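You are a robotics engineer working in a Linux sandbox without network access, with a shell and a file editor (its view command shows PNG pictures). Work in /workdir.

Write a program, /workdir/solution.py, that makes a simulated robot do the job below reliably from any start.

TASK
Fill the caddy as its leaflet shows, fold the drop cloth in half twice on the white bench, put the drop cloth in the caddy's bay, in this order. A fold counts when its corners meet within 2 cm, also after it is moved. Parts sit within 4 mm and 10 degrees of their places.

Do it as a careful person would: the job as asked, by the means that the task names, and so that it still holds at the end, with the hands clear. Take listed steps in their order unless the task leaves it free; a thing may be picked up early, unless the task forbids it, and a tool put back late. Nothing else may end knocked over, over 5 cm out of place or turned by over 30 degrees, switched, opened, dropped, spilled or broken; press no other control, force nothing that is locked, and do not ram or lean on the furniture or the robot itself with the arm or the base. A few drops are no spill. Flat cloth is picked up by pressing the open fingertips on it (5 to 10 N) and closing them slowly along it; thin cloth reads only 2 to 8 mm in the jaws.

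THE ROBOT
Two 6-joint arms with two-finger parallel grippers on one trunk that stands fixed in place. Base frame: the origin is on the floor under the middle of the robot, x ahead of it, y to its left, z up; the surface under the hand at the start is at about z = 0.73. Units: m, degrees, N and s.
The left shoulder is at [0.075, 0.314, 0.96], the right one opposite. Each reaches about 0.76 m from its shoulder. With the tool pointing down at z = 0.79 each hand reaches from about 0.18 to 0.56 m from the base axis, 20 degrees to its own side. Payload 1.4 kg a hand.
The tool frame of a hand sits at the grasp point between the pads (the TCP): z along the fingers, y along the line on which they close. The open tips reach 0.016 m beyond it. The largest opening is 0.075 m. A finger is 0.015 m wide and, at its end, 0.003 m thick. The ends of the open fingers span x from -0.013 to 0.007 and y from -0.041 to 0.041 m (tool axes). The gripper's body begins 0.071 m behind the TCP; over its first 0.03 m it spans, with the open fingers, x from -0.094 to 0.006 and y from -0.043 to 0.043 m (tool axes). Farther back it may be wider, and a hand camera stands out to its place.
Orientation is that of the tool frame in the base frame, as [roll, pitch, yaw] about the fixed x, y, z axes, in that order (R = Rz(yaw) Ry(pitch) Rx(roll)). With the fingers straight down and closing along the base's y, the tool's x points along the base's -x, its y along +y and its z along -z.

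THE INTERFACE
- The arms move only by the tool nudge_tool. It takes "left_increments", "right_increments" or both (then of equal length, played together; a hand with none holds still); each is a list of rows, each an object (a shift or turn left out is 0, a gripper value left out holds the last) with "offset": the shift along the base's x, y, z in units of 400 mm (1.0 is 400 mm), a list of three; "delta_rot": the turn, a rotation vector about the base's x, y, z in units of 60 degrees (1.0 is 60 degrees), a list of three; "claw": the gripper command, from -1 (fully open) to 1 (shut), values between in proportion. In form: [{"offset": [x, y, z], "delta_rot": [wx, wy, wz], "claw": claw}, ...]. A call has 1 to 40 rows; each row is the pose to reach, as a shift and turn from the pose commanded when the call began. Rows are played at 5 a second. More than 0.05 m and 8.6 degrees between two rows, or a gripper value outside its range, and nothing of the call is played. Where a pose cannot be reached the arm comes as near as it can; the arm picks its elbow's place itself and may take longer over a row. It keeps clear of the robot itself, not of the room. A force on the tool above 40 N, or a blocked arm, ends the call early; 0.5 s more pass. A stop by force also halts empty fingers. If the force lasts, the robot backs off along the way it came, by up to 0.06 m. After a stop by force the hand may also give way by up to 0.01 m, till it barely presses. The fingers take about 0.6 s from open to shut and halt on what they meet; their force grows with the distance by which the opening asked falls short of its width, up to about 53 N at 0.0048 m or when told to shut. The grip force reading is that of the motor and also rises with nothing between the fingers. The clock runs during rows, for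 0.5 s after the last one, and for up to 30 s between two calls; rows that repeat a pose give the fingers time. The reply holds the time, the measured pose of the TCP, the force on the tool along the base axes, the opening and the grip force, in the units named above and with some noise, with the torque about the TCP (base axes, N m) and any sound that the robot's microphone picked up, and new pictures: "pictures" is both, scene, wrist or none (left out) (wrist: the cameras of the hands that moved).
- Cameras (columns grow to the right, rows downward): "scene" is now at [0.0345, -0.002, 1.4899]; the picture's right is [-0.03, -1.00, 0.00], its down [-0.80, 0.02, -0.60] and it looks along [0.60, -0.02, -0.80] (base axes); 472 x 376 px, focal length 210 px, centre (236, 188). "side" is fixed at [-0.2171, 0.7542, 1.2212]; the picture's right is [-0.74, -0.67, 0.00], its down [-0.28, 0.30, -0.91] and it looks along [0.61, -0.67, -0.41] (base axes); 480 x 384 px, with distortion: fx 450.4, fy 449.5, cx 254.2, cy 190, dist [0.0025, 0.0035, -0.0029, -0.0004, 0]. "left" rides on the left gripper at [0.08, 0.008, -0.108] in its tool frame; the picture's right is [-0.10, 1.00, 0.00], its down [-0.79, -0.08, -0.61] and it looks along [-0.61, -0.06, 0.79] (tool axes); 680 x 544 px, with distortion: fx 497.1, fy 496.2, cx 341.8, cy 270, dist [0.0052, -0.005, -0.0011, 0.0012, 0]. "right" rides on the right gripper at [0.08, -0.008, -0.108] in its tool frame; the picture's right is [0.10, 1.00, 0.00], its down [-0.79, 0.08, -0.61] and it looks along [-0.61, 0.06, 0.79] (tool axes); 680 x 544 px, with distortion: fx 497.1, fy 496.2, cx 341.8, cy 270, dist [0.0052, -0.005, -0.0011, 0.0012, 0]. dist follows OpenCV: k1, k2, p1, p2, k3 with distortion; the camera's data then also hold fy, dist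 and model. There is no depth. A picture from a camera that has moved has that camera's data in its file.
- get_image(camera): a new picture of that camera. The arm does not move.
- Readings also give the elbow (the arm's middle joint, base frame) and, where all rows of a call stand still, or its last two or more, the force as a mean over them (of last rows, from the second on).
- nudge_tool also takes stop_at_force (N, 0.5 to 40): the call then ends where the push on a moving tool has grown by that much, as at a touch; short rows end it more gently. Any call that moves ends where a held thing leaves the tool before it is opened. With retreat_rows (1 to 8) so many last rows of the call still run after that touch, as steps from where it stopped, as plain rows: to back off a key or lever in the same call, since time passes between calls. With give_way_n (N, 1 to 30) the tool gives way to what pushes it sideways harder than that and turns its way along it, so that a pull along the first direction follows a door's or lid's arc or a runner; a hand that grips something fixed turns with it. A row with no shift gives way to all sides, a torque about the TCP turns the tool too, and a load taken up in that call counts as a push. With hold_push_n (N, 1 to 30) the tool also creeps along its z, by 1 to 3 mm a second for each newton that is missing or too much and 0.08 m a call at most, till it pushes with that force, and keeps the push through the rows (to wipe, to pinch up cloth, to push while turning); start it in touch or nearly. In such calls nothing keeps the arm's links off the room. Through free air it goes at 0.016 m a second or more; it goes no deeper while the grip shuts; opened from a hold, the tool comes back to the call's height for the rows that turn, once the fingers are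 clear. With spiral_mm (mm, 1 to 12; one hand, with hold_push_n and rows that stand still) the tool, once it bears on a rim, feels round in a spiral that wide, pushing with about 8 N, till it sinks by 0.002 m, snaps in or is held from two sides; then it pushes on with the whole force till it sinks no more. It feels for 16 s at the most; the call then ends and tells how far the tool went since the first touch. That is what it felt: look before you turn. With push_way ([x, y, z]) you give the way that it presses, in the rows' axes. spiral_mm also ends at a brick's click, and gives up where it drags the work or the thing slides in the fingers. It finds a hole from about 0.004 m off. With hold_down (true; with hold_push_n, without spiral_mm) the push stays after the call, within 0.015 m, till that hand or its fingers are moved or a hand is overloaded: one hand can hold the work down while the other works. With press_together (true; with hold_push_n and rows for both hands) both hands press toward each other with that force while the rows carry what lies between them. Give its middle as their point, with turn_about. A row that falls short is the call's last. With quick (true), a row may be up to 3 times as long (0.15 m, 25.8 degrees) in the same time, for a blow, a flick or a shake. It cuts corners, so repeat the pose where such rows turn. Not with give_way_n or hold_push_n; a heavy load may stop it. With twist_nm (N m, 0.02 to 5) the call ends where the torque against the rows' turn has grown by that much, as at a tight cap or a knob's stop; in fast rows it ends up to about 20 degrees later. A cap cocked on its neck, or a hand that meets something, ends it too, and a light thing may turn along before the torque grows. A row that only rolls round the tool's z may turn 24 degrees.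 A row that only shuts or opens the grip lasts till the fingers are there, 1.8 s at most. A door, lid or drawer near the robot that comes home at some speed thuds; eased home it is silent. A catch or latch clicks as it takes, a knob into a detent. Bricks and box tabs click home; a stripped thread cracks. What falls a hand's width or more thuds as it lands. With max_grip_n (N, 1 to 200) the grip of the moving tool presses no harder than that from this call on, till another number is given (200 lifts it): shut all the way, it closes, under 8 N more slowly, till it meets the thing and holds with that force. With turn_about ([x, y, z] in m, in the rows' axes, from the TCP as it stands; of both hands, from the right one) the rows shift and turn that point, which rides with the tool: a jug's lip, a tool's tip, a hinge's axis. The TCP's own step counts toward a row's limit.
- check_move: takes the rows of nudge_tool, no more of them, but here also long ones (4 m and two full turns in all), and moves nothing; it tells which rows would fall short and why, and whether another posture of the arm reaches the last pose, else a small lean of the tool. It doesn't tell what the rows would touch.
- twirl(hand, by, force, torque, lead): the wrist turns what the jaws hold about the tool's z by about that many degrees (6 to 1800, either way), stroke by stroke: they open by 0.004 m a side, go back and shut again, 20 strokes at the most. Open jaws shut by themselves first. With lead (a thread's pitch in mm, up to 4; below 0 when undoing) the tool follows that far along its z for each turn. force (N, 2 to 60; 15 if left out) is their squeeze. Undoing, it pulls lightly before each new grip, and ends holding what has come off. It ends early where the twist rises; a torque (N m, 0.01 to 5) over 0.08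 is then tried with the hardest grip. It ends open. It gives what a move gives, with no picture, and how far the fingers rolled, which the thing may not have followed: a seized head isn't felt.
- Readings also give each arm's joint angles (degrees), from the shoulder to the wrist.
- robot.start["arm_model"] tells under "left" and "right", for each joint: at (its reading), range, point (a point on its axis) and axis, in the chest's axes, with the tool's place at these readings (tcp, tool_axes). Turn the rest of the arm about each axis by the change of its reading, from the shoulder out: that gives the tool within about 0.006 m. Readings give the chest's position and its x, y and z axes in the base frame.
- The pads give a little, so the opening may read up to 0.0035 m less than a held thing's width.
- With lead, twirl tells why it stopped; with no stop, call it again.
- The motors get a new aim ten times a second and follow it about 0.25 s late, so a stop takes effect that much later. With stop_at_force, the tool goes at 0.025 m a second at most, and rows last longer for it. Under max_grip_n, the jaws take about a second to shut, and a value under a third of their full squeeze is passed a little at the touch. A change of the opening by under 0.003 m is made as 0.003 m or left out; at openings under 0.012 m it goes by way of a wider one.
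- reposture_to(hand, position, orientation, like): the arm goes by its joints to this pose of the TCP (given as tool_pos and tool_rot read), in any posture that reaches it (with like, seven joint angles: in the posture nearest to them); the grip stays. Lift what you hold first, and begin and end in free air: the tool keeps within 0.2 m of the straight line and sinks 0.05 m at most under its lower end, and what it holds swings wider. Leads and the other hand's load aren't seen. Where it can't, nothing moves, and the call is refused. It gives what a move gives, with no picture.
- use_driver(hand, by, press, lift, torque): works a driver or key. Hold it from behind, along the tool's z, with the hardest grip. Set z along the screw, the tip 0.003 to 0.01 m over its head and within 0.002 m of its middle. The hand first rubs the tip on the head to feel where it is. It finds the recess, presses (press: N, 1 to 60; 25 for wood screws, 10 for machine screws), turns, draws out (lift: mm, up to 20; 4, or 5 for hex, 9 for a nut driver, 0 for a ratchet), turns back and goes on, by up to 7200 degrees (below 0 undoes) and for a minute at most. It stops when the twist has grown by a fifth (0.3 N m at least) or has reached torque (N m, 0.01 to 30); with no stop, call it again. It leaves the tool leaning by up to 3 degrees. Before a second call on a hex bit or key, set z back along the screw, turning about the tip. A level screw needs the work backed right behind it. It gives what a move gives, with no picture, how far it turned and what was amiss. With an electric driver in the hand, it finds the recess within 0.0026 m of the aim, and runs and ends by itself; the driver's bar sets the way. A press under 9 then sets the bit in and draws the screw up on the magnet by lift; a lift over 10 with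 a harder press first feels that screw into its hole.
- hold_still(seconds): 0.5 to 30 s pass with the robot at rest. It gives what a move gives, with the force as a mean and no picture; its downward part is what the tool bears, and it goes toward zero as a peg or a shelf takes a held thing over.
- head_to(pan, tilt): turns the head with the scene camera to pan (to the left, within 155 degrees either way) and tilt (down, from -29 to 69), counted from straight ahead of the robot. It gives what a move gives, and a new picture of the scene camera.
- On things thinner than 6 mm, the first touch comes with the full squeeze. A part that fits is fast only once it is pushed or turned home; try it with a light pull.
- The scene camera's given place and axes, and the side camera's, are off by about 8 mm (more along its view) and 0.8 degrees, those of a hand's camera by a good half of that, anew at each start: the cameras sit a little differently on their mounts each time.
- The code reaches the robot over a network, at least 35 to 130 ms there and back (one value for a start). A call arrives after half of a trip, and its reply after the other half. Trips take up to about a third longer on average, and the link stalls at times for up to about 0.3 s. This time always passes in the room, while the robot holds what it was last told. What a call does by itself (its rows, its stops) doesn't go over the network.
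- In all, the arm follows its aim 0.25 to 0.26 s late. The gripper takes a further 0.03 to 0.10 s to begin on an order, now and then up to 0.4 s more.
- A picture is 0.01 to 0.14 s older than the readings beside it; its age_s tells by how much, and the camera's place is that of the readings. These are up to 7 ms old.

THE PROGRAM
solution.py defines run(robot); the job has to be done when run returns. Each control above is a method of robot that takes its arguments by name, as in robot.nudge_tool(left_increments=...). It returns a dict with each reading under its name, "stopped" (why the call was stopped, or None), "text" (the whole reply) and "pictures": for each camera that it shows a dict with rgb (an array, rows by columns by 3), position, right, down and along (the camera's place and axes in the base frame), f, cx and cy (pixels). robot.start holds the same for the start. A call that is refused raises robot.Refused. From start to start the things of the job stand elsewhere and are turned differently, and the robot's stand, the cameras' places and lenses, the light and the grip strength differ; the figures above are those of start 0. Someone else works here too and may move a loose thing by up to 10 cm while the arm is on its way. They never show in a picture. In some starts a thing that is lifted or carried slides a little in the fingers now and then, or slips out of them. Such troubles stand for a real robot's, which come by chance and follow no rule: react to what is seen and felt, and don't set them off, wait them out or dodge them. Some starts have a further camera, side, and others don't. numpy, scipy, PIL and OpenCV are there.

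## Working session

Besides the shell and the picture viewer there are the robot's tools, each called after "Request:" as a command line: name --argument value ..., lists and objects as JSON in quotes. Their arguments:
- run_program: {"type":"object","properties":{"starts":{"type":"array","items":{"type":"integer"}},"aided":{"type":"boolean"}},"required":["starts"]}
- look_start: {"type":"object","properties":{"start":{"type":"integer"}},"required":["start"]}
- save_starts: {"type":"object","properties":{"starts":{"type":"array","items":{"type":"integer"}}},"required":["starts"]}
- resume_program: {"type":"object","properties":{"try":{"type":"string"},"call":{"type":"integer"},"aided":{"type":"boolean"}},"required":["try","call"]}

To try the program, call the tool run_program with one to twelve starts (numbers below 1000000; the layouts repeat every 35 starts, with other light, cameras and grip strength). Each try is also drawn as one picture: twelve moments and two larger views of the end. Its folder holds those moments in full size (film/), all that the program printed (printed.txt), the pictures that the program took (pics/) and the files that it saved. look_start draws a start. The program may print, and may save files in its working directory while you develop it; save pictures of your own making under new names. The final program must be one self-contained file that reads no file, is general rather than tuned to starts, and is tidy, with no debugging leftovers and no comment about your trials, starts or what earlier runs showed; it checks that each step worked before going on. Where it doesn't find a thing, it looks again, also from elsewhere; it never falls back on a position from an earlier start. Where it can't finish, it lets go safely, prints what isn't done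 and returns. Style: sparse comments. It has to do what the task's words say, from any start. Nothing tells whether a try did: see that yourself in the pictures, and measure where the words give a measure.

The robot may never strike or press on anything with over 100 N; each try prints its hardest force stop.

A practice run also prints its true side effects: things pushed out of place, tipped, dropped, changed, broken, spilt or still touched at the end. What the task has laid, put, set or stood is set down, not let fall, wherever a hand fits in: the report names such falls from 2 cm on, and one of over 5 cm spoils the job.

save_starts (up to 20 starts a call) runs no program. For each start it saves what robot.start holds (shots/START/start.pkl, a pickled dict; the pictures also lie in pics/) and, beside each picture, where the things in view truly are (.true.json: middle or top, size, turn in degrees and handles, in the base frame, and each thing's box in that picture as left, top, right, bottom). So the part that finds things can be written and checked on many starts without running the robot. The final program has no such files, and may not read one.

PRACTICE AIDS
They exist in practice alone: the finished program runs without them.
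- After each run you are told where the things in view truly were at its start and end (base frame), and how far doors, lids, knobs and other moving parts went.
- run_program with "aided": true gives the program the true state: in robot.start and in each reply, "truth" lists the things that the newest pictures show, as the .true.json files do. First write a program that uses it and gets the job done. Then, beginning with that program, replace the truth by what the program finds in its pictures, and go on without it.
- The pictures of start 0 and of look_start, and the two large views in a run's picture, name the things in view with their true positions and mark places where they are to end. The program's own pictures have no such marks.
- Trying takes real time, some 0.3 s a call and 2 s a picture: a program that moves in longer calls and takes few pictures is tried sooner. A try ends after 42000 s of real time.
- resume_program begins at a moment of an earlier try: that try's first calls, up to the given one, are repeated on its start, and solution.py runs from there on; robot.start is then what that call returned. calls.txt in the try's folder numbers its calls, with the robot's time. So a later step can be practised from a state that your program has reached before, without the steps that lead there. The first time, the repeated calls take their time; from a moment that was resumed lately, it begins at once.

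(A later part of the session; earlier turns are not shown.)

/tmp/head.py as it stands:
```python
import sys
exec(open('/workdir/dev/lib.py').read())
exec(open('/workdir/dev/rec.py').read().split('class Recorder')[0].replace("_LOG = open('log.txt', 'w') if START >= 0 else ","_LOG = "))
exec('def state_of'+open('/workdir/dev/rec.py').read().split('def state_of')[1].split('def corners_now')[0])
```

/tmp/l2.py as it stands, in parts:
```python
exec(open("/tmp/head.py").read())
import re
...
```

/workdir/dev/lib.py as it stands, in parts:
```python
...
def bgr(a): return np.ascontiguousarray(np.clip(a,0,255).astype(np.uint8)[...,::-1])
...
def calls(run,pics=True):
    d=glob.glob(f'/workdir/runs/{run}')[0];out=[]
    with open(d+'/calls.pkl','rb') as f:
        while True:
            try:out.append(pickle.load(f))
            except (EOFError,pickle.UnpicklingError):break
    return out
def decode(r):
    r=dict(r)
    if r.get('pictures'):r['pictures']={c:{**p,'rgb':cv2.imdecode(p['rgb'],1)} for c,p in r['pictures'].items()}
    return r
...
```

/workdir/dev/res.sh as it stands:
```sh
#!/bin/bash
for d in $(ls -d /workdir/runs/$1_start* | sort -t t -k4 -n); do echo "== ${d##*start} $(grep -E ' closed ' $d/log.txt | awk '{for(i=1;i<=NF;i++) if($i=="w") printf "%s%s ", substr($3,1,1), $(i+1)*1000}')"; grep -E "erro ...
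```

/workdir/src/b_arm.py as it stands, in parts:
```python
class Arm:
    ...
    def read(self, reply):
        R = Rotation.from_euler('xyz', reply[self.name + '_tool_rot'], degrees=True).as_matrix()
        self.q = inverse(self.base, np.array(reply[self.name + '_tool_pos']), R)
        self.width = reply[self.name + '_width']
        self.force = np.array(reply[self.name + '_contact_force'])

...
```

View /tmp/v.png

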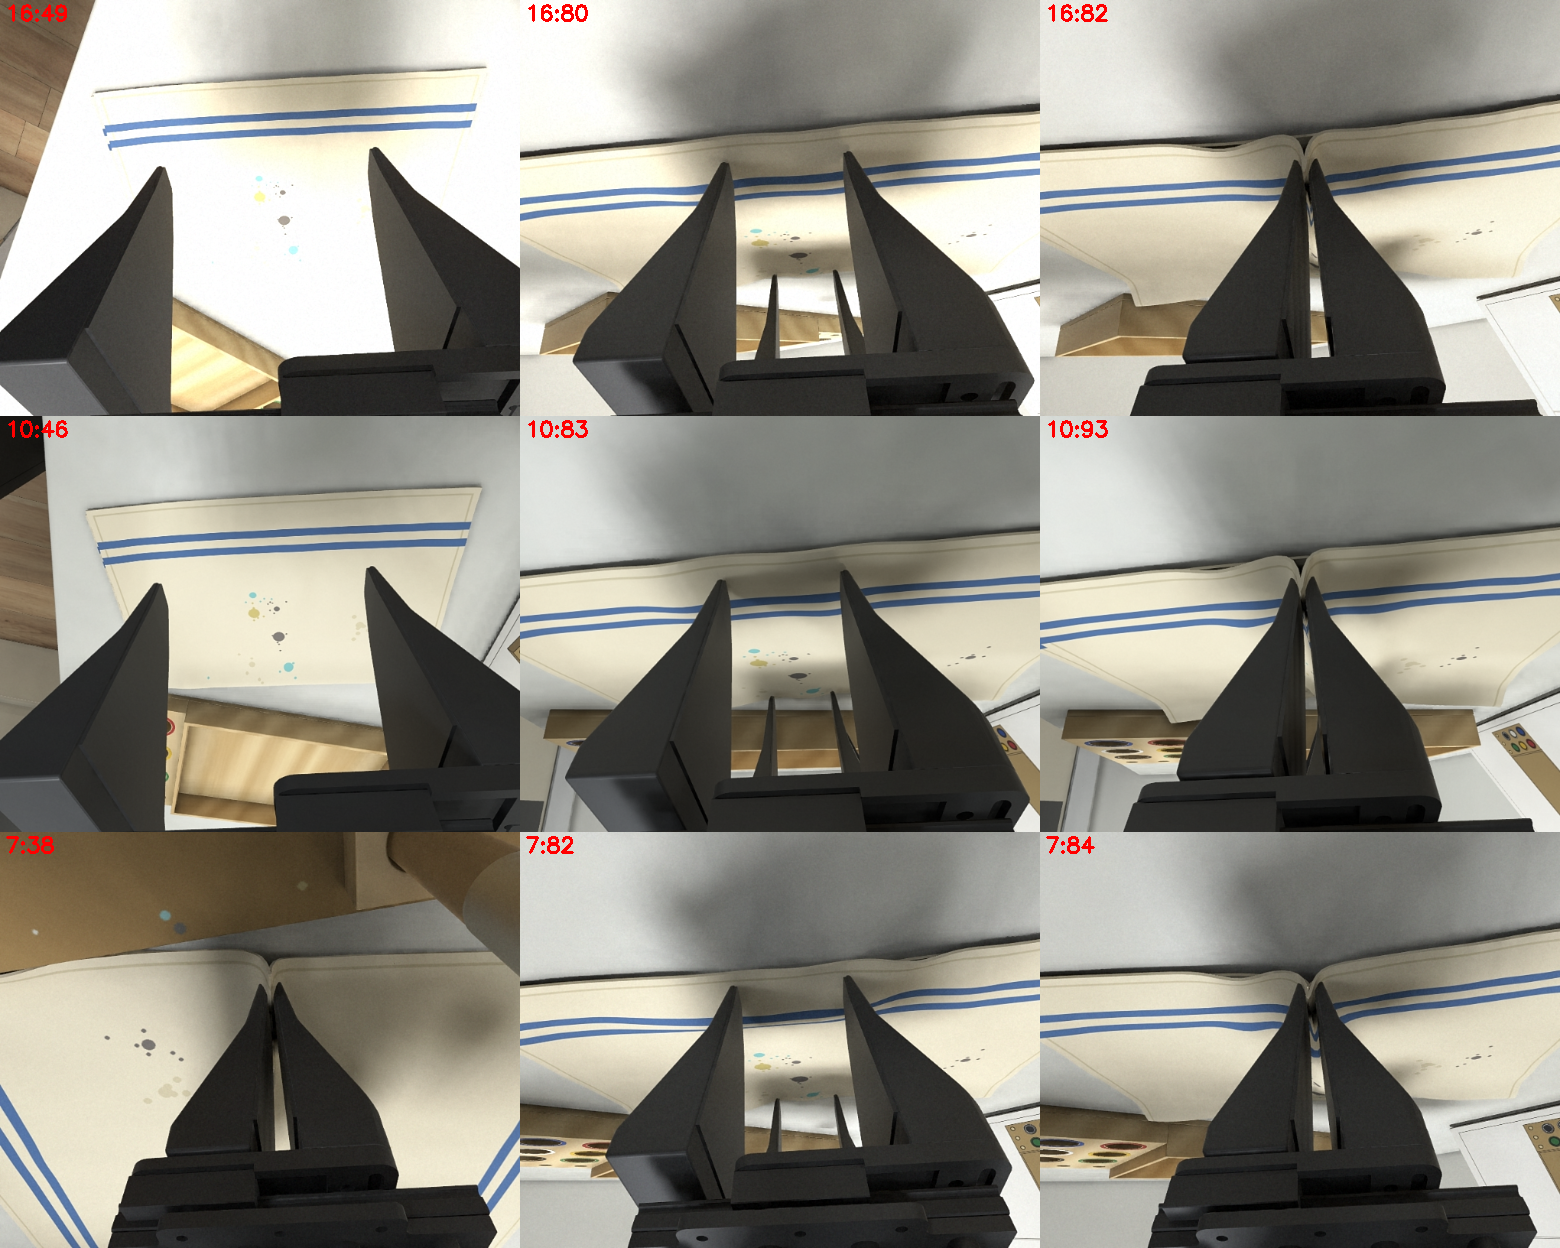

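```bash
cd /workdir; for s in 2 8 3 13 7 12 1 16 19 5 15 10; do echo -n "$s: "; sed -n '/located Half/,$p' runs/039_start$s/log.txt | awk '/located Half/{print $(NF-2),$NF} /set l/{l=$0} / led /{if(!d){print l; print $0; d=1}}' | sed -E 's/ +>> [0-9]+ t[0-9]+//' | tr '\n' ' ' | cut -c1-250; echo; done; cat dev/x24.py; for d in runs/038_start*; do echo == $d; sed -n '/located Half/,$p' $d/log.txt | grep -vE "GAPS| set r" | cut -c1-150 | head -14; done 2>&1 | head -90
```

```text
2: [[6.1,2.9],[7.8,-1.0],[10.5,-0.5],[16.9,2.7]] [6.8,0.1]  set l seen [-1.9,-0.3,2.8] read [0.7,2.9,1.6] F 12 w 42.0  led w [3.9,43.1] moved [[-10,-18],[-10,18],[-10,18],[-11,-16]] 

8: [[3.7,1.3],[5.5,-1.4],[12.0,-3.9],[9.7,0.1]] [6.2,-1.9]  set l seen [-1.5,0.5,2.6] read [-4.8,-1.8,1.9] F 13 w 42.1  led w [5.1,43.2] moved [[-10,-17],[-11,19],[-12,20],[-9,-16]] 

3: [[1.7,3.0],[4.1,-0.2],[14.5,-0.2],[16.3,2.9]] [12.5,-0.0]  set l seen [0.3,-1.8,2.4] read [-1.1,2.2,1.4] F 14 w 42.1  led w [3.1,43.2] moved [[-11,-21],[-7,18],[-11,18],[-13,-17]] 

13: [[1.5,1.9],[3.6,-1.0],[5.1,-2.3],[5.1,1.4]] [2.5,-0.9]  set l seen [-3.3,-1.3,2.7] read [-8.2,2.6,-0.2] F 8 w 42.0  led w [3.7,42.5] moved [[-9,-16],[-10,21],[-9,19],[-9,-16]] 

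7: [[-0.3,3.6],[0.6,1.6],[3.5,0.5],[6.9,3.0]] [5.1,-0.9]  set l seen [3.0,-1.2,2.7] read [-4.9,0.1,1.5] F 13 w 41.6  led w [3.5,43.2] moved [[-7,-17],[-8,20],[-8,18],[-10,-17]] 

12: [[1.7,1.5],[3.7,-2.0],[8.7,-1.9],[8.9,1.4]] [6.1,0.0]  set l seen [2.2,-0.1,2.5] read [-2.7,2.8,1.6] F 12 w 42.0  led w [3.2,43.2] moved [[-6,-16],[-9,24],[-10,20],[-7,-16]] 

1: [[1.8,1.7],[3.8,-1.7],[6.0,-2.1],[6.2,1.0]] [3.3,-0.5]  set l seen [0.9,1.0,2.8] read [-1.5,0.6,1.9] F 12 w 41.9  led w [3.2,43.2] moved [[-10,-19],[-11,19],[-10,18],[-10,-17]] 

16: [[1.4,3.2],[2.4,1.0],[5.8,-2.8],[7.4,1.2]] [4.7,-2.9]  set l seen [0.2,0.6,2.8] read [-0.5,0.1,0.3] F 12 w 42.0  led w [2.2,43.1] moved [[-9,-19],[-9,17],[-3,6],[-3,-4]] 

19: [[3.2,0.6],[6.2,-3.2],[9.8,-3.7],[8.2,0.3]] [4.3,-0.4]  set l seen [2.3,-0.2,3.0] read [2.9,-0.1,2.5] F 14 w 42.1  led w [24.3,43.2] moved [[-6,-12],[-6,10],[-5,10],[-6,-11]] 

5: [[1.9,0.9],[5.6,-2.5],[9.8,-2.3],[9.0,1.2]] [5.7,0.2]  set l seen [1.8,-1.2,2.6] read [1.2,1.5,1.4] F 12 w 41.9  led w [25.4,42.6] moved [[-4,-9],[-5,10],[-5,10],[-3,-8]] 

15: [[3.2,1.9],[4.4,-2.6],[10.2,-3.1],[9.3,0.0]] [5.9,-1.1]  set l seen [-0.7,-1.0,2.4] read [-3.6,2.2,1.6] F 12 w 42.2  led w [25.1,43.3] moved [[-4,-8],[-4,10],[-4,9],[-4,-7]] 

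10: [[0.6,2.3],[6.6,-1.5],[10.1,-3.7],[8.2,-0.3]] [5.5,-2.4]  set l seen [-0.3,-0.6,2.4] read [-3.5,-3.1,0.8] F 11 w 42.2  led w [24.7,43.3] moved [[-6,-11],[-4,9],[-3,7],[-4,-6]] 

exec(open('/workdir/dev/report.py').read())
import json
TWIST = {1: -20, 2: -20, 12: -20, 18: -20, 5: -6, 13: -6, 15: -6, 8: 12, 6: 36, 16: 36, 14: 36, 17: 36}
class Probe(Folder):
    def drape(s, hang, goal, way, spin, drag, twist=0): super().drape(hang, goal, way, spin, drag, radians(TWIST[START]))
    def at(s, half):
        if isinstance(s.robot, Fake): return np.zeros((4, 2))
        return 1000 * (half.local(s.mine(np.array(s.robot.truth['drop cloth']['own_corners']))) - np.array([[0, 1, 0], [0, -1, 0], [0, -1, 0], [0, 1, 0]]) * [*Sheet.HALF, 0])[:, :2]
    def squeeze(s, width, force, **k):
        a = s.left
        for i in range(3):
            if s.send({a: [a.aim] * 4}, {a: np.r_[np.linspace(a.width, width, 4)[1:], width]}, **k): break
            s.bear_down([a], force, openings={a: a.width})
        return i
    def ladder(s, half):
        a, rng = s.left, np.random.default_rng(START); c = s.at(half); shift = np.zeros(3)
        for j, cell in enumerate((0, 4, -4, 2, -2, 0, 0)):
            e = (c[3, 1] - c[0, 1] + c[2, 1] - c[1, 1]) / 2000
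            opening, share, inset = ((.0405, 0, .019), (.0405, 1, .019), (.046, 1, .019), (.0405, .5, .010), (.036, .5, .019), (.046, .5, .019))[(j + list(TWIST).index(START)) % 6]
            spot = np.array([inset, .01472 * cell - .0003 + share * e, .002])
            p, R = s.stance({a: (half.world(spot), attitude(half.place[2], radians(27)))}, [3, 1, 1], .04, pressing=True)[a]; p0 = p; p = p + shift
            if j == 0: s.travel({a: a.raised(p, R, p[2] + .04)}, openings={a: opening})
            s.reach({a: a.raised(p, R, p[2] + .016)}, tries=1, openings={a: opening})
            for attempt in range(3):
                s.reach({a: a.raised(p, R, p[2] + 0.007)}, 0.001, speed=0.25)
                s.move({a: a.line([(p - 0.004 * UP, R)])}, 0.15, free=False)
                s.bear_down([a], 8, pictures='wrist')
                seen = fingertips_on(half, s.picture(a), spot[2]); error = at_height(half.world(seen) - half.world(spot), 0) if seen is not None else 0 * UP
                if attempt == 2 or abs(error @ R[:, 1]) < .0015 and norm(error) < .005: break
                s.lift_fingers({a: (p, R)}); p = p - (.8 if attempt < 1 else .5) * error
            shift = p - p0; c = s.at(half)
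            for force in (8, 16, 26) if j < 6 else (26,):
                s.bear_down([a], force); F0 = a.force[2]; w0 = a.width
                stops = s.squeeze(opening - .012, force, pictures='wrist'); n = s.robot.n; d = s.at(half); w1, g, F1 = a.width, s.reply['left_grip_force'], a.force[2]
                s.squeeze(opening + .003, force); s.bear_down([a], 3); s.grip({a: opening}, 2, pictures='wrist') if 0 else s.robot.get_image(camera='left'); r = s.at(half)
                draw = lambda u, v: [round(float(x), 1) for x in ((u - v)[1, 1] - (u - v)[0, 1], (u - v)[2, 1] - (u - v)[3, 1])]
                log('   PROBE', json.dumps(dict(j=j, n=n, cell=cell, o=opening, share=share, inset=inset, force=force, F=[round(F0, 1), round(F1, 1)], g=g, w=[round(1000 * w0, 1), round(1000 * w1, 1)], stops=stops,
                    seen=None if seen is None else np.round(1000 * (seen - [0, .01472 * cell, 0]), 1).tolist(), c=c.round(1).tolist(), d=d.round(1).tolist(), r=r.round(1).tolist(), draw=draw(d, c), rest=draw(r, c))))
                caught = draw(d, c)[1] > 5; c = r
                s.lift_fingers({a: (p, R)})
                if caught or force == 26: break
                s.grip({a: opening}, 2); s.move({a: a.line([(p - 0.004 * UP, R)])}, 0.15, free=False)
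def run(robot):
    w = fresh_state(Probe, Recorder(robot)); w.first_truth = dict(w.robot.truth); gauge_on(w); t0 = time.time()
    w.world.parts = {('seat', name): w.world.seat(name) for name in Caddy.HOLES} | {i: w.world.brush_at_home(i) for i in range(3)}
    for c in PAINTS:
        t = w.robot.truth.get(c + ' paint pot')
        if t and not isinstance(robot, Fake): w.world.parts[c] = Part(c, w.mine(t['centre']) - [0, 0, .022])
    if isinstance(robot, Fake): w.world.parts = {name: w.world.seat(name) for name in Caddy.HOLES}; robot.n = 0
    try: w.ladder(w.fold_once(w.find_sheet())); w.park(*w.arms)
    except Exception: log(traceback.format_exc()); print('ERR')
    finally: log('real %.0f sim %.0f' % (time.time() - t0, w.reply['time']))
== runs/038_start1
   >> 55 t103 located Half [ 0.3161 -0.0015 -0.9365] share 0.88 [[3.3,2.3],[3.8,-1.7],[12.3,-5.4],[10.4,-1.6]] xo,e [7.8,-3.8]
   PROBE {"j": 0, "n": 71, "cell": 0, "o": 0.0405, "share": 0, "inset": 0.019, "force": 8, "F": [10.0, 10.1], "g": 0.0, "w": [41.0, 28.5], "stops": 0,
   PROBE {"j": 1, "n": 98, "cell": 4, "o": 0.0405, "share": 1, "inset": 0.019, "force": 8, "F": [11.1, 11.2], "g": 1.9, "w": [40.6, 26.9], "stops": 0,
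   PROBE {"j": 2, "n": 111, "cell": -4, "o": 0.046, "share": 1, "inset": 0.019, "force": 8, "F": [10.4, 11.0], "g": 2.7, "w": [46.4, 33.0], "stops": 0
   PROBE {"j": 3, "n": 124, "cell": 2, "o": 0.0405, "share": 0.5, "inset": 0.01, "force": 8, "F": [11.8, 11.6], "g": 0.1, "w": [40.3, 28.8], "stops": 
   PROBE {"j": 4, "n": 150, "cell": -2, "o": 0.036, "share": 0.5, "inset": 0.019, "force": 8, "F": [11.9, 11.5], "g": 3.4, "w": [36.2, 22.7], "stops":
   PROBE {"j": 5, "n": 169, "cell": 0, "o": 0.046, "share": 0.5, "inset": 0.019, "force": 8, "F": [10.8, 12.1], "g": 1.3, "w": [46.1, 32.3], "stops": 
   PROBE {"j": 6, "n": 189, "cell": 0, "o": 0.0405, "share": 0, "inset": 0.019, "force": 26, "F": [25.8, 33.6], "g": 2.3, "w": [41.0, 27.2], "stops": 
real 1035 sim 278
== runs/038_start12
   >> 62 t99 located Half [ 0.3664  0.0724 -0.9686] share 0.88 [[2.4,1.8],[3.5,-0.9],[12.1,-4.3],[10.1,-1.1]] xo,e [8.2,-3.1]
   PROBE {"j": 0, "n": 81, "cell": 0, "o": 0.046, "share": 1, "inset": 0.019, "force": 8, "F": [12.0, 10.8], "g": 0.0, "w": [45.6, 33.8], "stops": 0, 
   PROBE {"j": 1, "n": 94, "cell": 4, "o": 0.0405, "share": 0.5, "inset": 0.01, "force": 8, "F": [10.7, 11.4], "g": 0.0, "w": [40.2, 28.4], "stops": 0
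   PROBE {"j": 1, "n": 103, "cell": 4, "o": 0.0405, "share": 0.5, "inset": 0.01, "force": 16, "F": [19.7, 20.7], "g": 0.9, "w": [40.8, 26.8], "stops":
   PROBE {"j": 1, "n": 114, "cell": 4, "o": 0.0405, "share": 0.5, "inset": 0.01, "force": 26, "F": [26.2, 31.4], "g": 11.5, "w": [40.4, 28.4], "stops"
   PROBE {"j": 2, "n": 140, "cell": -4, "o": 0.036, "share": 0.5, "inset": 0.019, "force": 8, "F": [11.2, 12.7], "g": 0.1, "w": [36.0, 24.4], "stops":
   PROBE {"j": 3, "n": 166, "cell": 2, "o": 0.046, "share": 0.5, "inset": 0.019, "force": 8, "F": [11.8, 12.4], "g": 1.5, "w": [45.8, 32.0], "stops": 
   PROBE {"j": 4, "n": 177, "cell": -2, "o": 0.0405, "share": 0, "inset": 0.019, "force": 8, "F": [14.2, 12.3], "g": 0.0, "w": [40.0, 27.2], "stops": 
   PROBE {"j": 5, "n": 202, "cell": 0, "o": 0.0405, "share": 1, "inset": 0.019, "force": 8, "F": [10.9, 10.7], "g": 1.4, "w": [40.8, 26.8], "stops": 0
   PROBE {"j": 6, "n": 215, "cell": 0, "o": 0.046, "share": 1, "inset": 0.019, "force": 26, "F": [28.3, 27.1], "g": 3.5, "w": [46.2, 32.2], "stops": 0
real 1145 sim 292
== runs/038_start13
   >> 59 t101 located Half [ 0.3255  0.175  -0.8368] share 0.93 [[2.2,2.7],[3.0,-1.0],[6.6,-2.9],[7.2,0.8]] xo,e [4.3,-1.9]
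   PROBE {"j": 0, "n": 75, "cell": 0, "o": 0.046, "share": 0.5, "inset": 0.019, "force": 8, "F": [8.5, 10.6], "g": 1.5, "w": [45.7, 33.5], "stops": 0,
   PROBE {"j": 1, "n": 86, "cell": 4, "o": 0.0405, "share": 0, "inset": 0.019, "force": 8, "F": [9.6, 10.6], "g": 1.6, "w": [41.0, 27.8], "stops": 0, 
   PROBE {"j": 2, "n": 98, "cell": -4, "o": 0.0405, "share": 1, "inset": 0.019, "force": 8, "F": [9.8, 11.0], "g": 1.2, "w": [40.3, 28.0], "stops": 0,
   PROBE {"j": 3, "n": 118, "cell": 2, "o": 0.046, "share": 1, "inset": 0.019, "force": 8, "F": [10.9, 12.7], "g": 2.4, "w": [46.2, 33.3], "stops": 0,
   PROBE {"j": 4, "n": 144, "cell": -2, "o": 0.0405, "share": 0.5, "inset": 0.01, "force": 8, "F": [12.8, 12.6], "g": 6.0, "w": [40.8, 28.5], "stops":
   PROBE {"j": 4, "n": 155, "cell": -2, "o": 0.0405, "share": 0.5, "inset": 0.01, "force": 16, "F": [20.3, 21.3], "g": 0.1, "w": [40.0, 28.5], "stops"
   PROBE {"j": 4, "n": 166, "cell": -2, "o": 0.0405, "share": 0.5, "inset": 0.01, "force": 26, "F": [35.5, 26.7], "g": 12.1, "w": [40.3, 30.5], "stops
   PROBE {"j": 5, "n": 186, "cell": 0, "o": 0.036, "share": 0.5, "inset": 0.019, "force": 8, "F": [17.9, 15.8], "g": 0.0, "w": [35.5, 23.8], "stops": 
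   PROBE {"j": 5, "n": 195, "cell": 0, "o": 0.036, "share": 0.5, "inset": 0.019, "force": 16, "F": [26.8, 25.9], "g": 0.0, "w": [34.5, 23.8], "stops":
   PROBE {"j": 5, "n": 204, "cell": 0, "o": 0.036, "share": 0.5, "inset": 0.019, "force": 26, "F": [33.3, 32.1], "g": 0.0, "w": [35.0, 23.8], "stops":
   PROBE {"j": 6, "n": 215, "cell": 0, "o": 0.046, "share": 0.5, "inset": 0.019, "force": 26, "F": [25.4, 24.8], "g": 0.7, "w": [45.7, 33.0], "stops":
real 977 sim 333
== runs/038_start14
   >> 38 t72 located Half [ 0.3943  0.0532 -0.9627] share 0.90 [[3.9,2.7],[6.9,-0.8],[7.2,1.4],[9.1,5.2]] xo,e [2.8,2.4]
   PROBE {"j": 0, "n": 50, "cell": 0, "o": 0.036, "share": 0.5, "inset": 0.019, "force": 8, "F": [11.8, 12.5], "g": 2.1, "w": [35.5, 23.6], "stops": 0
   PROBE {"j": 1, "n": 77, "cell": 4, "o": 0.046, "share": 0.5, "inset": 0.019, "force": 8, "F": [11.9, 12.5], "g": 0.9, "w": [46.2, 33.8], "stops": 0
   PROBE {"j": 2, "n": 89, "cell": -4, "o": 0.0405, "share": 0, "inset": 0.019, "force": 8, "F": [12.5, 12.1], "g": 2.1, "w": [40.5, 28.4], "stops": 0
   PROBE {"j": 3, "n": 116, "cell": 2, "o": 0.0405, "share": 1, "inset": 0.019, "force": 8, "F": [11.0, 11.8], "g": 2.1, "w": [41.0, 27.9], "stops": 0
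   PROBE {"j": 4, "n": 143, "cell": -2, "o": 0.046, "share": 1, "inset": 0.019, "force": 8, "F": [12.6, 12.8], "g": 1.5, "w": [46.2, 33.2], "stops": 0
   PROBE {"j": 5, "n": 156, "cell": 0, "o": 0.0405, "share": 0.5, "inset": 0.01, "force": 8, "F": [10.7, 11.0], "g": 1.2, "w": [40.6, 28.4], "stops": 
   PROBE {"j": 6, "n": 171, "cell": 0, "o": 0.036, "share": 0.5, "inset": 0.019, "force": 26, "F": [26.5, 32.3], "g": 1.7, "w": [35.9, 23.5], "stops":
real 961 sim 238
== runs/038_start15
   >> 57 t96 located Half [ 0.362   0.0523 -0.9529] share 0.86 [[2.2,1.6],[4.4,-1.7],[9.9,-4.3],[9.1,-0.7]] xo,e [6.2,-2.5]
   PROBE {"j": 0, "n": 66, "cell": 0, "o": 0.0405, "share": 0, "inset": 0.019, "force": 8, "F": [12.0, 11.7], "g": 2.3, "w": [41.0, 27.7], "stops": 0,
   PROBE {"j": 1, "n": 79, "cell": 4, "o": 0.0405, "share": 1, "inset": 0.019, "force": 8, "F": [12.7, 11.2], "g": 2.8, "w": [40.3, 27.4], "stops": 0,
   PROBE {"j": 2, "n": 104, "cell": -4, "o": 0.046, "share": 1, "inset": 0.019, "force": 8, "F": [11.9, 12.3], "g": 1.8, "w": [46.0, 33.1], "stops": 0
   PROBE {"j": 3, "n": 124, "cell": 2, "o": 0.0405, "share": 0.5, "inset": 0.01, "force": 8, "F": [9.0, 10.2], "g": 1.6, "w": [40.7, 27.4], "stops": 0
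   PROBE {"j": 4, "n": 144, "cell": -2, "o": 0.036, "share": 0.5, "inset": 0.019, "force": 8, "F": [9.3, 11.9], "g": 1.5, "w": [35.7, 22.8], "stops": 
   PROBE {"j": 5, "n": 156, "cell": 0, "o": 0.046, "share": 0.5, "inset": 0.019, "force": 8, "F": [10.3, 11.4], "g": 1.0, "w": [46.4, 33.1], "stops": 
   PROBE {"j": 6, "n": 176, "cell": 0, "o": 0.0405, "share": 0, "inset": 0.019, "force": 26, "F": [26.5, 33.0], "g": 1.2, "w": [40.7, 27.4], "stops": 
real 996 sim 254
== runs/038_start16
   >> 49 t93 located Half [ 0.3377  0.0243 -0.8979] share 0.90 [[1.3,2.7],[2.2,0.0],[4.4,-0.4],[8.3,3.6]] xo,e [4.6,0.2]
   PROBE {"j": 0, "n": 58, "cell": 0, "o": 0.0405, "share": 0.5, "inset": 0.01, "force": 8, "F": [9.8, 11.0], "g": 1.0, "w": [41.0, 26.9], "stops": 0,
   PROBE {"j": 1, "n": 71, "cell": 4, "o": 0.036, "share": 0.5, "inset": 0.019, "force": 8, "F": [12.1, 12.0], "g": 0.0, "w": [35.7, 24.4], "stops": 0
   PROBE {"j": 2, "n": 96, "cell": -4, "o": 0.046, "share": 0.5, "inset": 0.019, "force": 8, "F": [11.4, 11.9], "g": 0.1, "w": [46.1, 33.5], "stops": 
   PROBE {"j": 3, "n": 121, "cell": 2, "o": 0.0405, "share": 0, "inset": 0.019, "force": 8, "F": [11.9, 10.9], "g": 2.4, "w": [40.0, 26.9], "stops": 0
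   PROBE {"j": 4, "n": 140, "cell": -2, "o": 0.0405, "share": 1, "inset": 0.019, "force": 8, "F": [11.2, 11.8], "g": 0.1, "w": [40.5, 28.1], "stops": 
   PROBE {"j": 5, "n": 167, "cell": 0, "o": 0.046, "share": 1, "inset": 0.019, "force": 8, "F": [11.6, 11.6], "g": 1.2, "w": [43.7, 32.5], "stops": 0,
   PROBE {"j": 6, "n": 187, "cell": 0, "o": 0.0405, "share": 0.5, "inset": 0.01, "force": 26, "F": [25.4, 25.2], "g": 2.6, "w": [40.9, 26.7], "stops":
real 1052 sim 280
== runs/038_start18
   >> 38 t75 located Half [ 0.3915  0.0313 -1.0102] share 0.88 [[4.4,0.5],[8.9,-2.7],[20.7,-6.5],[10.4,-3.2]] xo,e [8.8,-3.8]
   PROBE {"j": 0, "n": 54, "cell": 0, "o": 0.0405, "share": 0.5, "inset": 0.01, "force": 8, "F": [10.7, 11.3], "g": 1.4, "w": [40.5, 28.2], "stops": 0
   PROBE {"j": 1, "n": 79, "cell": 4, "o": 0.036, "share": 0.5, "inset": 0.019, "force": 8, "F": [11.1, 11.6], "g": 2.8, "w": [36.0, 24.0], "stops": 0
   PROBE {"j": 2, "n": 106, "cell": -4, "o": 0.046, "share": 0.5, "inset": 0.019, "force": 8, "F": [11.0, 11.9], "g": 2.3, "w": [45.6, 33.6], "stops":
   PROBE {"j": 3, "n": 130, "cell": 2, "o": 0.0405, "share": 0, "inset": 0.019, "force": 8, "F": [12.4, 12.1], "g": 1.8, "w": [39.9, 28.2], "stops": 0
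   PROBE {"j": 4, "n": 155, "cell": -2, "o": 0.0405, "share": 1, "inset": 0.019, "force": 8, "F": [12.4, 12.9], "g": 2.2, "w": [40.8, 27.9], "stops": 
   PROBE {"j": 5, "n": 168, "cell": 0, "o": 0.046, "share": 1, "inset": 0.019, "force": 8, "F": [11.6, 12.2], "g": 1.4, "w": [46.2, 33.3], "stops": 0,
   PROBE {"j": 6, "n": 194, "cell": 0, "o": 0.0405, "share": 0.5, "inset": 0.01, "force": 26, "F": [26.3, 3.2], "g": 0.8, "w": [40.8, 27.9], "stops": 
real 981 sim 271
== runs/038_start2
   >> 38 t74 located Half [ 0.3502  0.0336 -0.9552] share 0.89 [[5.2,1.6],[7.3,-1.7],[15.0,-4.6],[10.7,-1.0]] xo,e [6.6,-2.8]
   PROBE {"j": 0, "n": 61, "cell": 0, "o": 0.0405, "share": 1, "inset": 0.019, "force": 8, "F": [11.5, 11.8], "g": 1.2, "w": [40.9, 26.6], "stops": 0,
   PROBE {"j": 1, "n": 79, "cell": 4, "o": 0.046, "share": 1, "inset": 0.019, "force": 8, "F": [10.4, 11.5], "g": 1.5, "w": [46.2, 32.8], "stops": 0, 
   PROBE {"j": 2, "n": 92, "cell": -4, "o": 0.0405, "share": 0.5, "inset": 0.01, "force": 8, "F": [9.5, 10.5], "g": 1.6, "w": [40.3, 27.2], "stops": 0
   PROBE {"j": 3, "n": 117, "cell": 2, "o": 0.036, "share": 0.5, "inset": 0.019, "force": 8, "F": [11.8, 11.3], "g": 1.9, "w": [35.8, 22.7], "stops": 
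   PROBE {"j": 4, "n": 137, "cell": -2, "o": 0.046, "share": 0.5, "inset": 0.019, "force": 8, "F": [9.5, 12.2], "g": 1.5, "w": [45.9, 32.8], "stops": 
   PROBE {"j": 5, "n": 150, "cell": 0, "o": 0.0405, "share": 0, "inset": 0.019, "force": 8, "F": [11.5, 11.1], "g": 1.8, "w": [40.3, 27.2], "stops": 0
   PROBE {"j": 6, "n": 162, "cell": 0, "o": 0.0405, "share": 1, "inset": 0.019, "force": 26, "F": [26.3, 26.8], "g": 3.7, "w": [40.6, 26.6], "stops": 
real 906 sim 233
== runs/038_start5
   >> 43 t78 located Half [ 0.3369  0.0925 -0.8178] share 0.83 [[1.9,0.7],[6.1,-3.3],[9.6,-3.9],[7.6,-0.6]] xo,e [4.6,-1.0]
   PROBE {"j": 0, "n": 66, "cell": 0, "o": 0.036, "share": 0.5, "inset": 0.019, "force": 8, "F": [13.0, 12.3], "g": 1.4, "w": [36.0, 22.8], "stops": 0
   PROBE {"j": 1, "n": 79, "cell": 4, "o": 0.046, "share": 0.5, "inset": 0.019, "force": 8, "F": [11.3, 10.9], "g": 1.2, "w": [46.2, 33.0], "stops": 0
```

```bash
cd /workdir; for s in 8 3 13 19 5 15; do echo -n "$s: "; grep -E " BAY |located Quarter" runs/039_start$s/log.txt | tail -2 | cut -c1-190; done; cat /tmp/l2.py | head -30; cat > /tmp/v.py <<'E'
exec(open("/tmp/head.py").read())
ims=[]
for s in (8,3,13,19,5,15):
    c=calls(f'039_start{s}')
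    j=[i for i,(n,k,r) in enumerate(c) if 'right' in (r.get('pictures') or {})][-1]
    im=bgr(decode(c[j][2])['pictures']['right']['rgb']); im=cv2.resize(im,(520,416)); cv2.putText(im,f'{s}:{j}',(5,20),0,.7,(0,0,255),2); ims.append(im)
cv2.imwrite('/tmp/v.png',np.vstack([np.hstack(ims[i:i+3]) for i in (0,3)]))
E
OMP_NUM_THREADS=1 python /tmp/v.py
```

```text
8:    >> 146 t270 BAY 11 [[69,-83,7],[67,-81,13],[77,-77,11],[73,-75,8]]
   >> 148 t275 located Quarter [ 0.4012 -0.3539  6.4622] share 0.89 [[-0.3,7.4],[2.1,9.0],[3.3,-1.4],[6.9,2.0]] 11
3:    >> 172 t298 BAY 11 [[-73,89,7],[-70,89,13],[-78,81,12],[-75,81,8]]
   >> 174 t302 located Quarter [ 0.3195 -0.3718 -0.03  ] share 0.99 [[2.7,1.1],[3.6,4.1],[9.8,-4.8],[10.7,-1.8]] 11
13:    >> 145 t263 BAY 11 [[64,-74,7],[63,-83,13],[70,-80,9],[70,-78,8]]
   >> 147 t265 located Quarter [ 0.3932 -0.2542  5.0089] share 0.95 [[10.8,0.5],[2.2,3.1],[4.0,-4.7],[6.2,-4.4]] 11
19:    >> 125 t236 BAY 10 [[63,-97,7],[62,-99,13],[68,-96,12],[69,-93,9]]
   >> 127 t239 located Quarter [ 0.4786 -0.3594  4.5391] share 0.99 [[2.5,-3.4],[0.2,-1.8],[2.3,-7.5],[5.6,-8.9]] 10
5:    >> 149 t263 BAY 12 [[64,-93,7],[66,-90,14],[71,-86,14],[68,-86,8]]
   >> 151 t265 located Quarter [ 0.4644 -0.3002  4.5726] share 0.98 [[0.2,-2.1],[2.5,-4.8],[6.1,-9.4],[6.9,-7.3]] 12
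15:    >> 137 t256 BAY 13 [[-62,77,23],[-64,88,29],[-68,85,29],[-65,84,27]]
   >> 139 t259 located Quarter [ 0.3094 -0.2762 -1.1434] share 0.99 [[13.7,-0.6],[2.6,-1.1],[4.1,-5.1],[6.2,-2.8]] 13
exec(open("/tmp/head.py").read())
import re
for run,ss in (('033',(1,5,7,8,10,12,13,15)),('035',(0,4,10)),('036',(1,3,5,13,15,18))):
  for s in ss:
    L=open(f'runs/{run}_start{s}/log.txt').read()
    m=re.search(r'BAY (\d+) (.*)\n(?:.*\n)*?.*located Quarter \[([^\]]*)\] share (\S+)',L)
    d=pickle.load(open(f'runs/{run}_start{s}/filled.pkl' if run!='033' else f'states/s{s}.pkl','rb'));cad=Caddy(d['marks'][0]);pl=np.array(m[3].split(),float)
    side=np.sign(eval(m[2])[0][0]);q=Quarter(pl,Caddy.FLOOR)
    cs=1000*(cad.local(q.world(np.array([[0,0,0],[.199,0,0],[.199,.14,0],[0,.14,0]])))-[0,.055,0])[:,:2]*side
    print(run,s,'side',side,'caddy yaw %.0f'%np.degrees(cad.place[2]),'err %.0f'%np.degrees(wrap(pl[2]-cad.place[2]-side*pi/2)),m[4],ints(cs/1000) if 0 else cs.round().astype(int).tolist())
```

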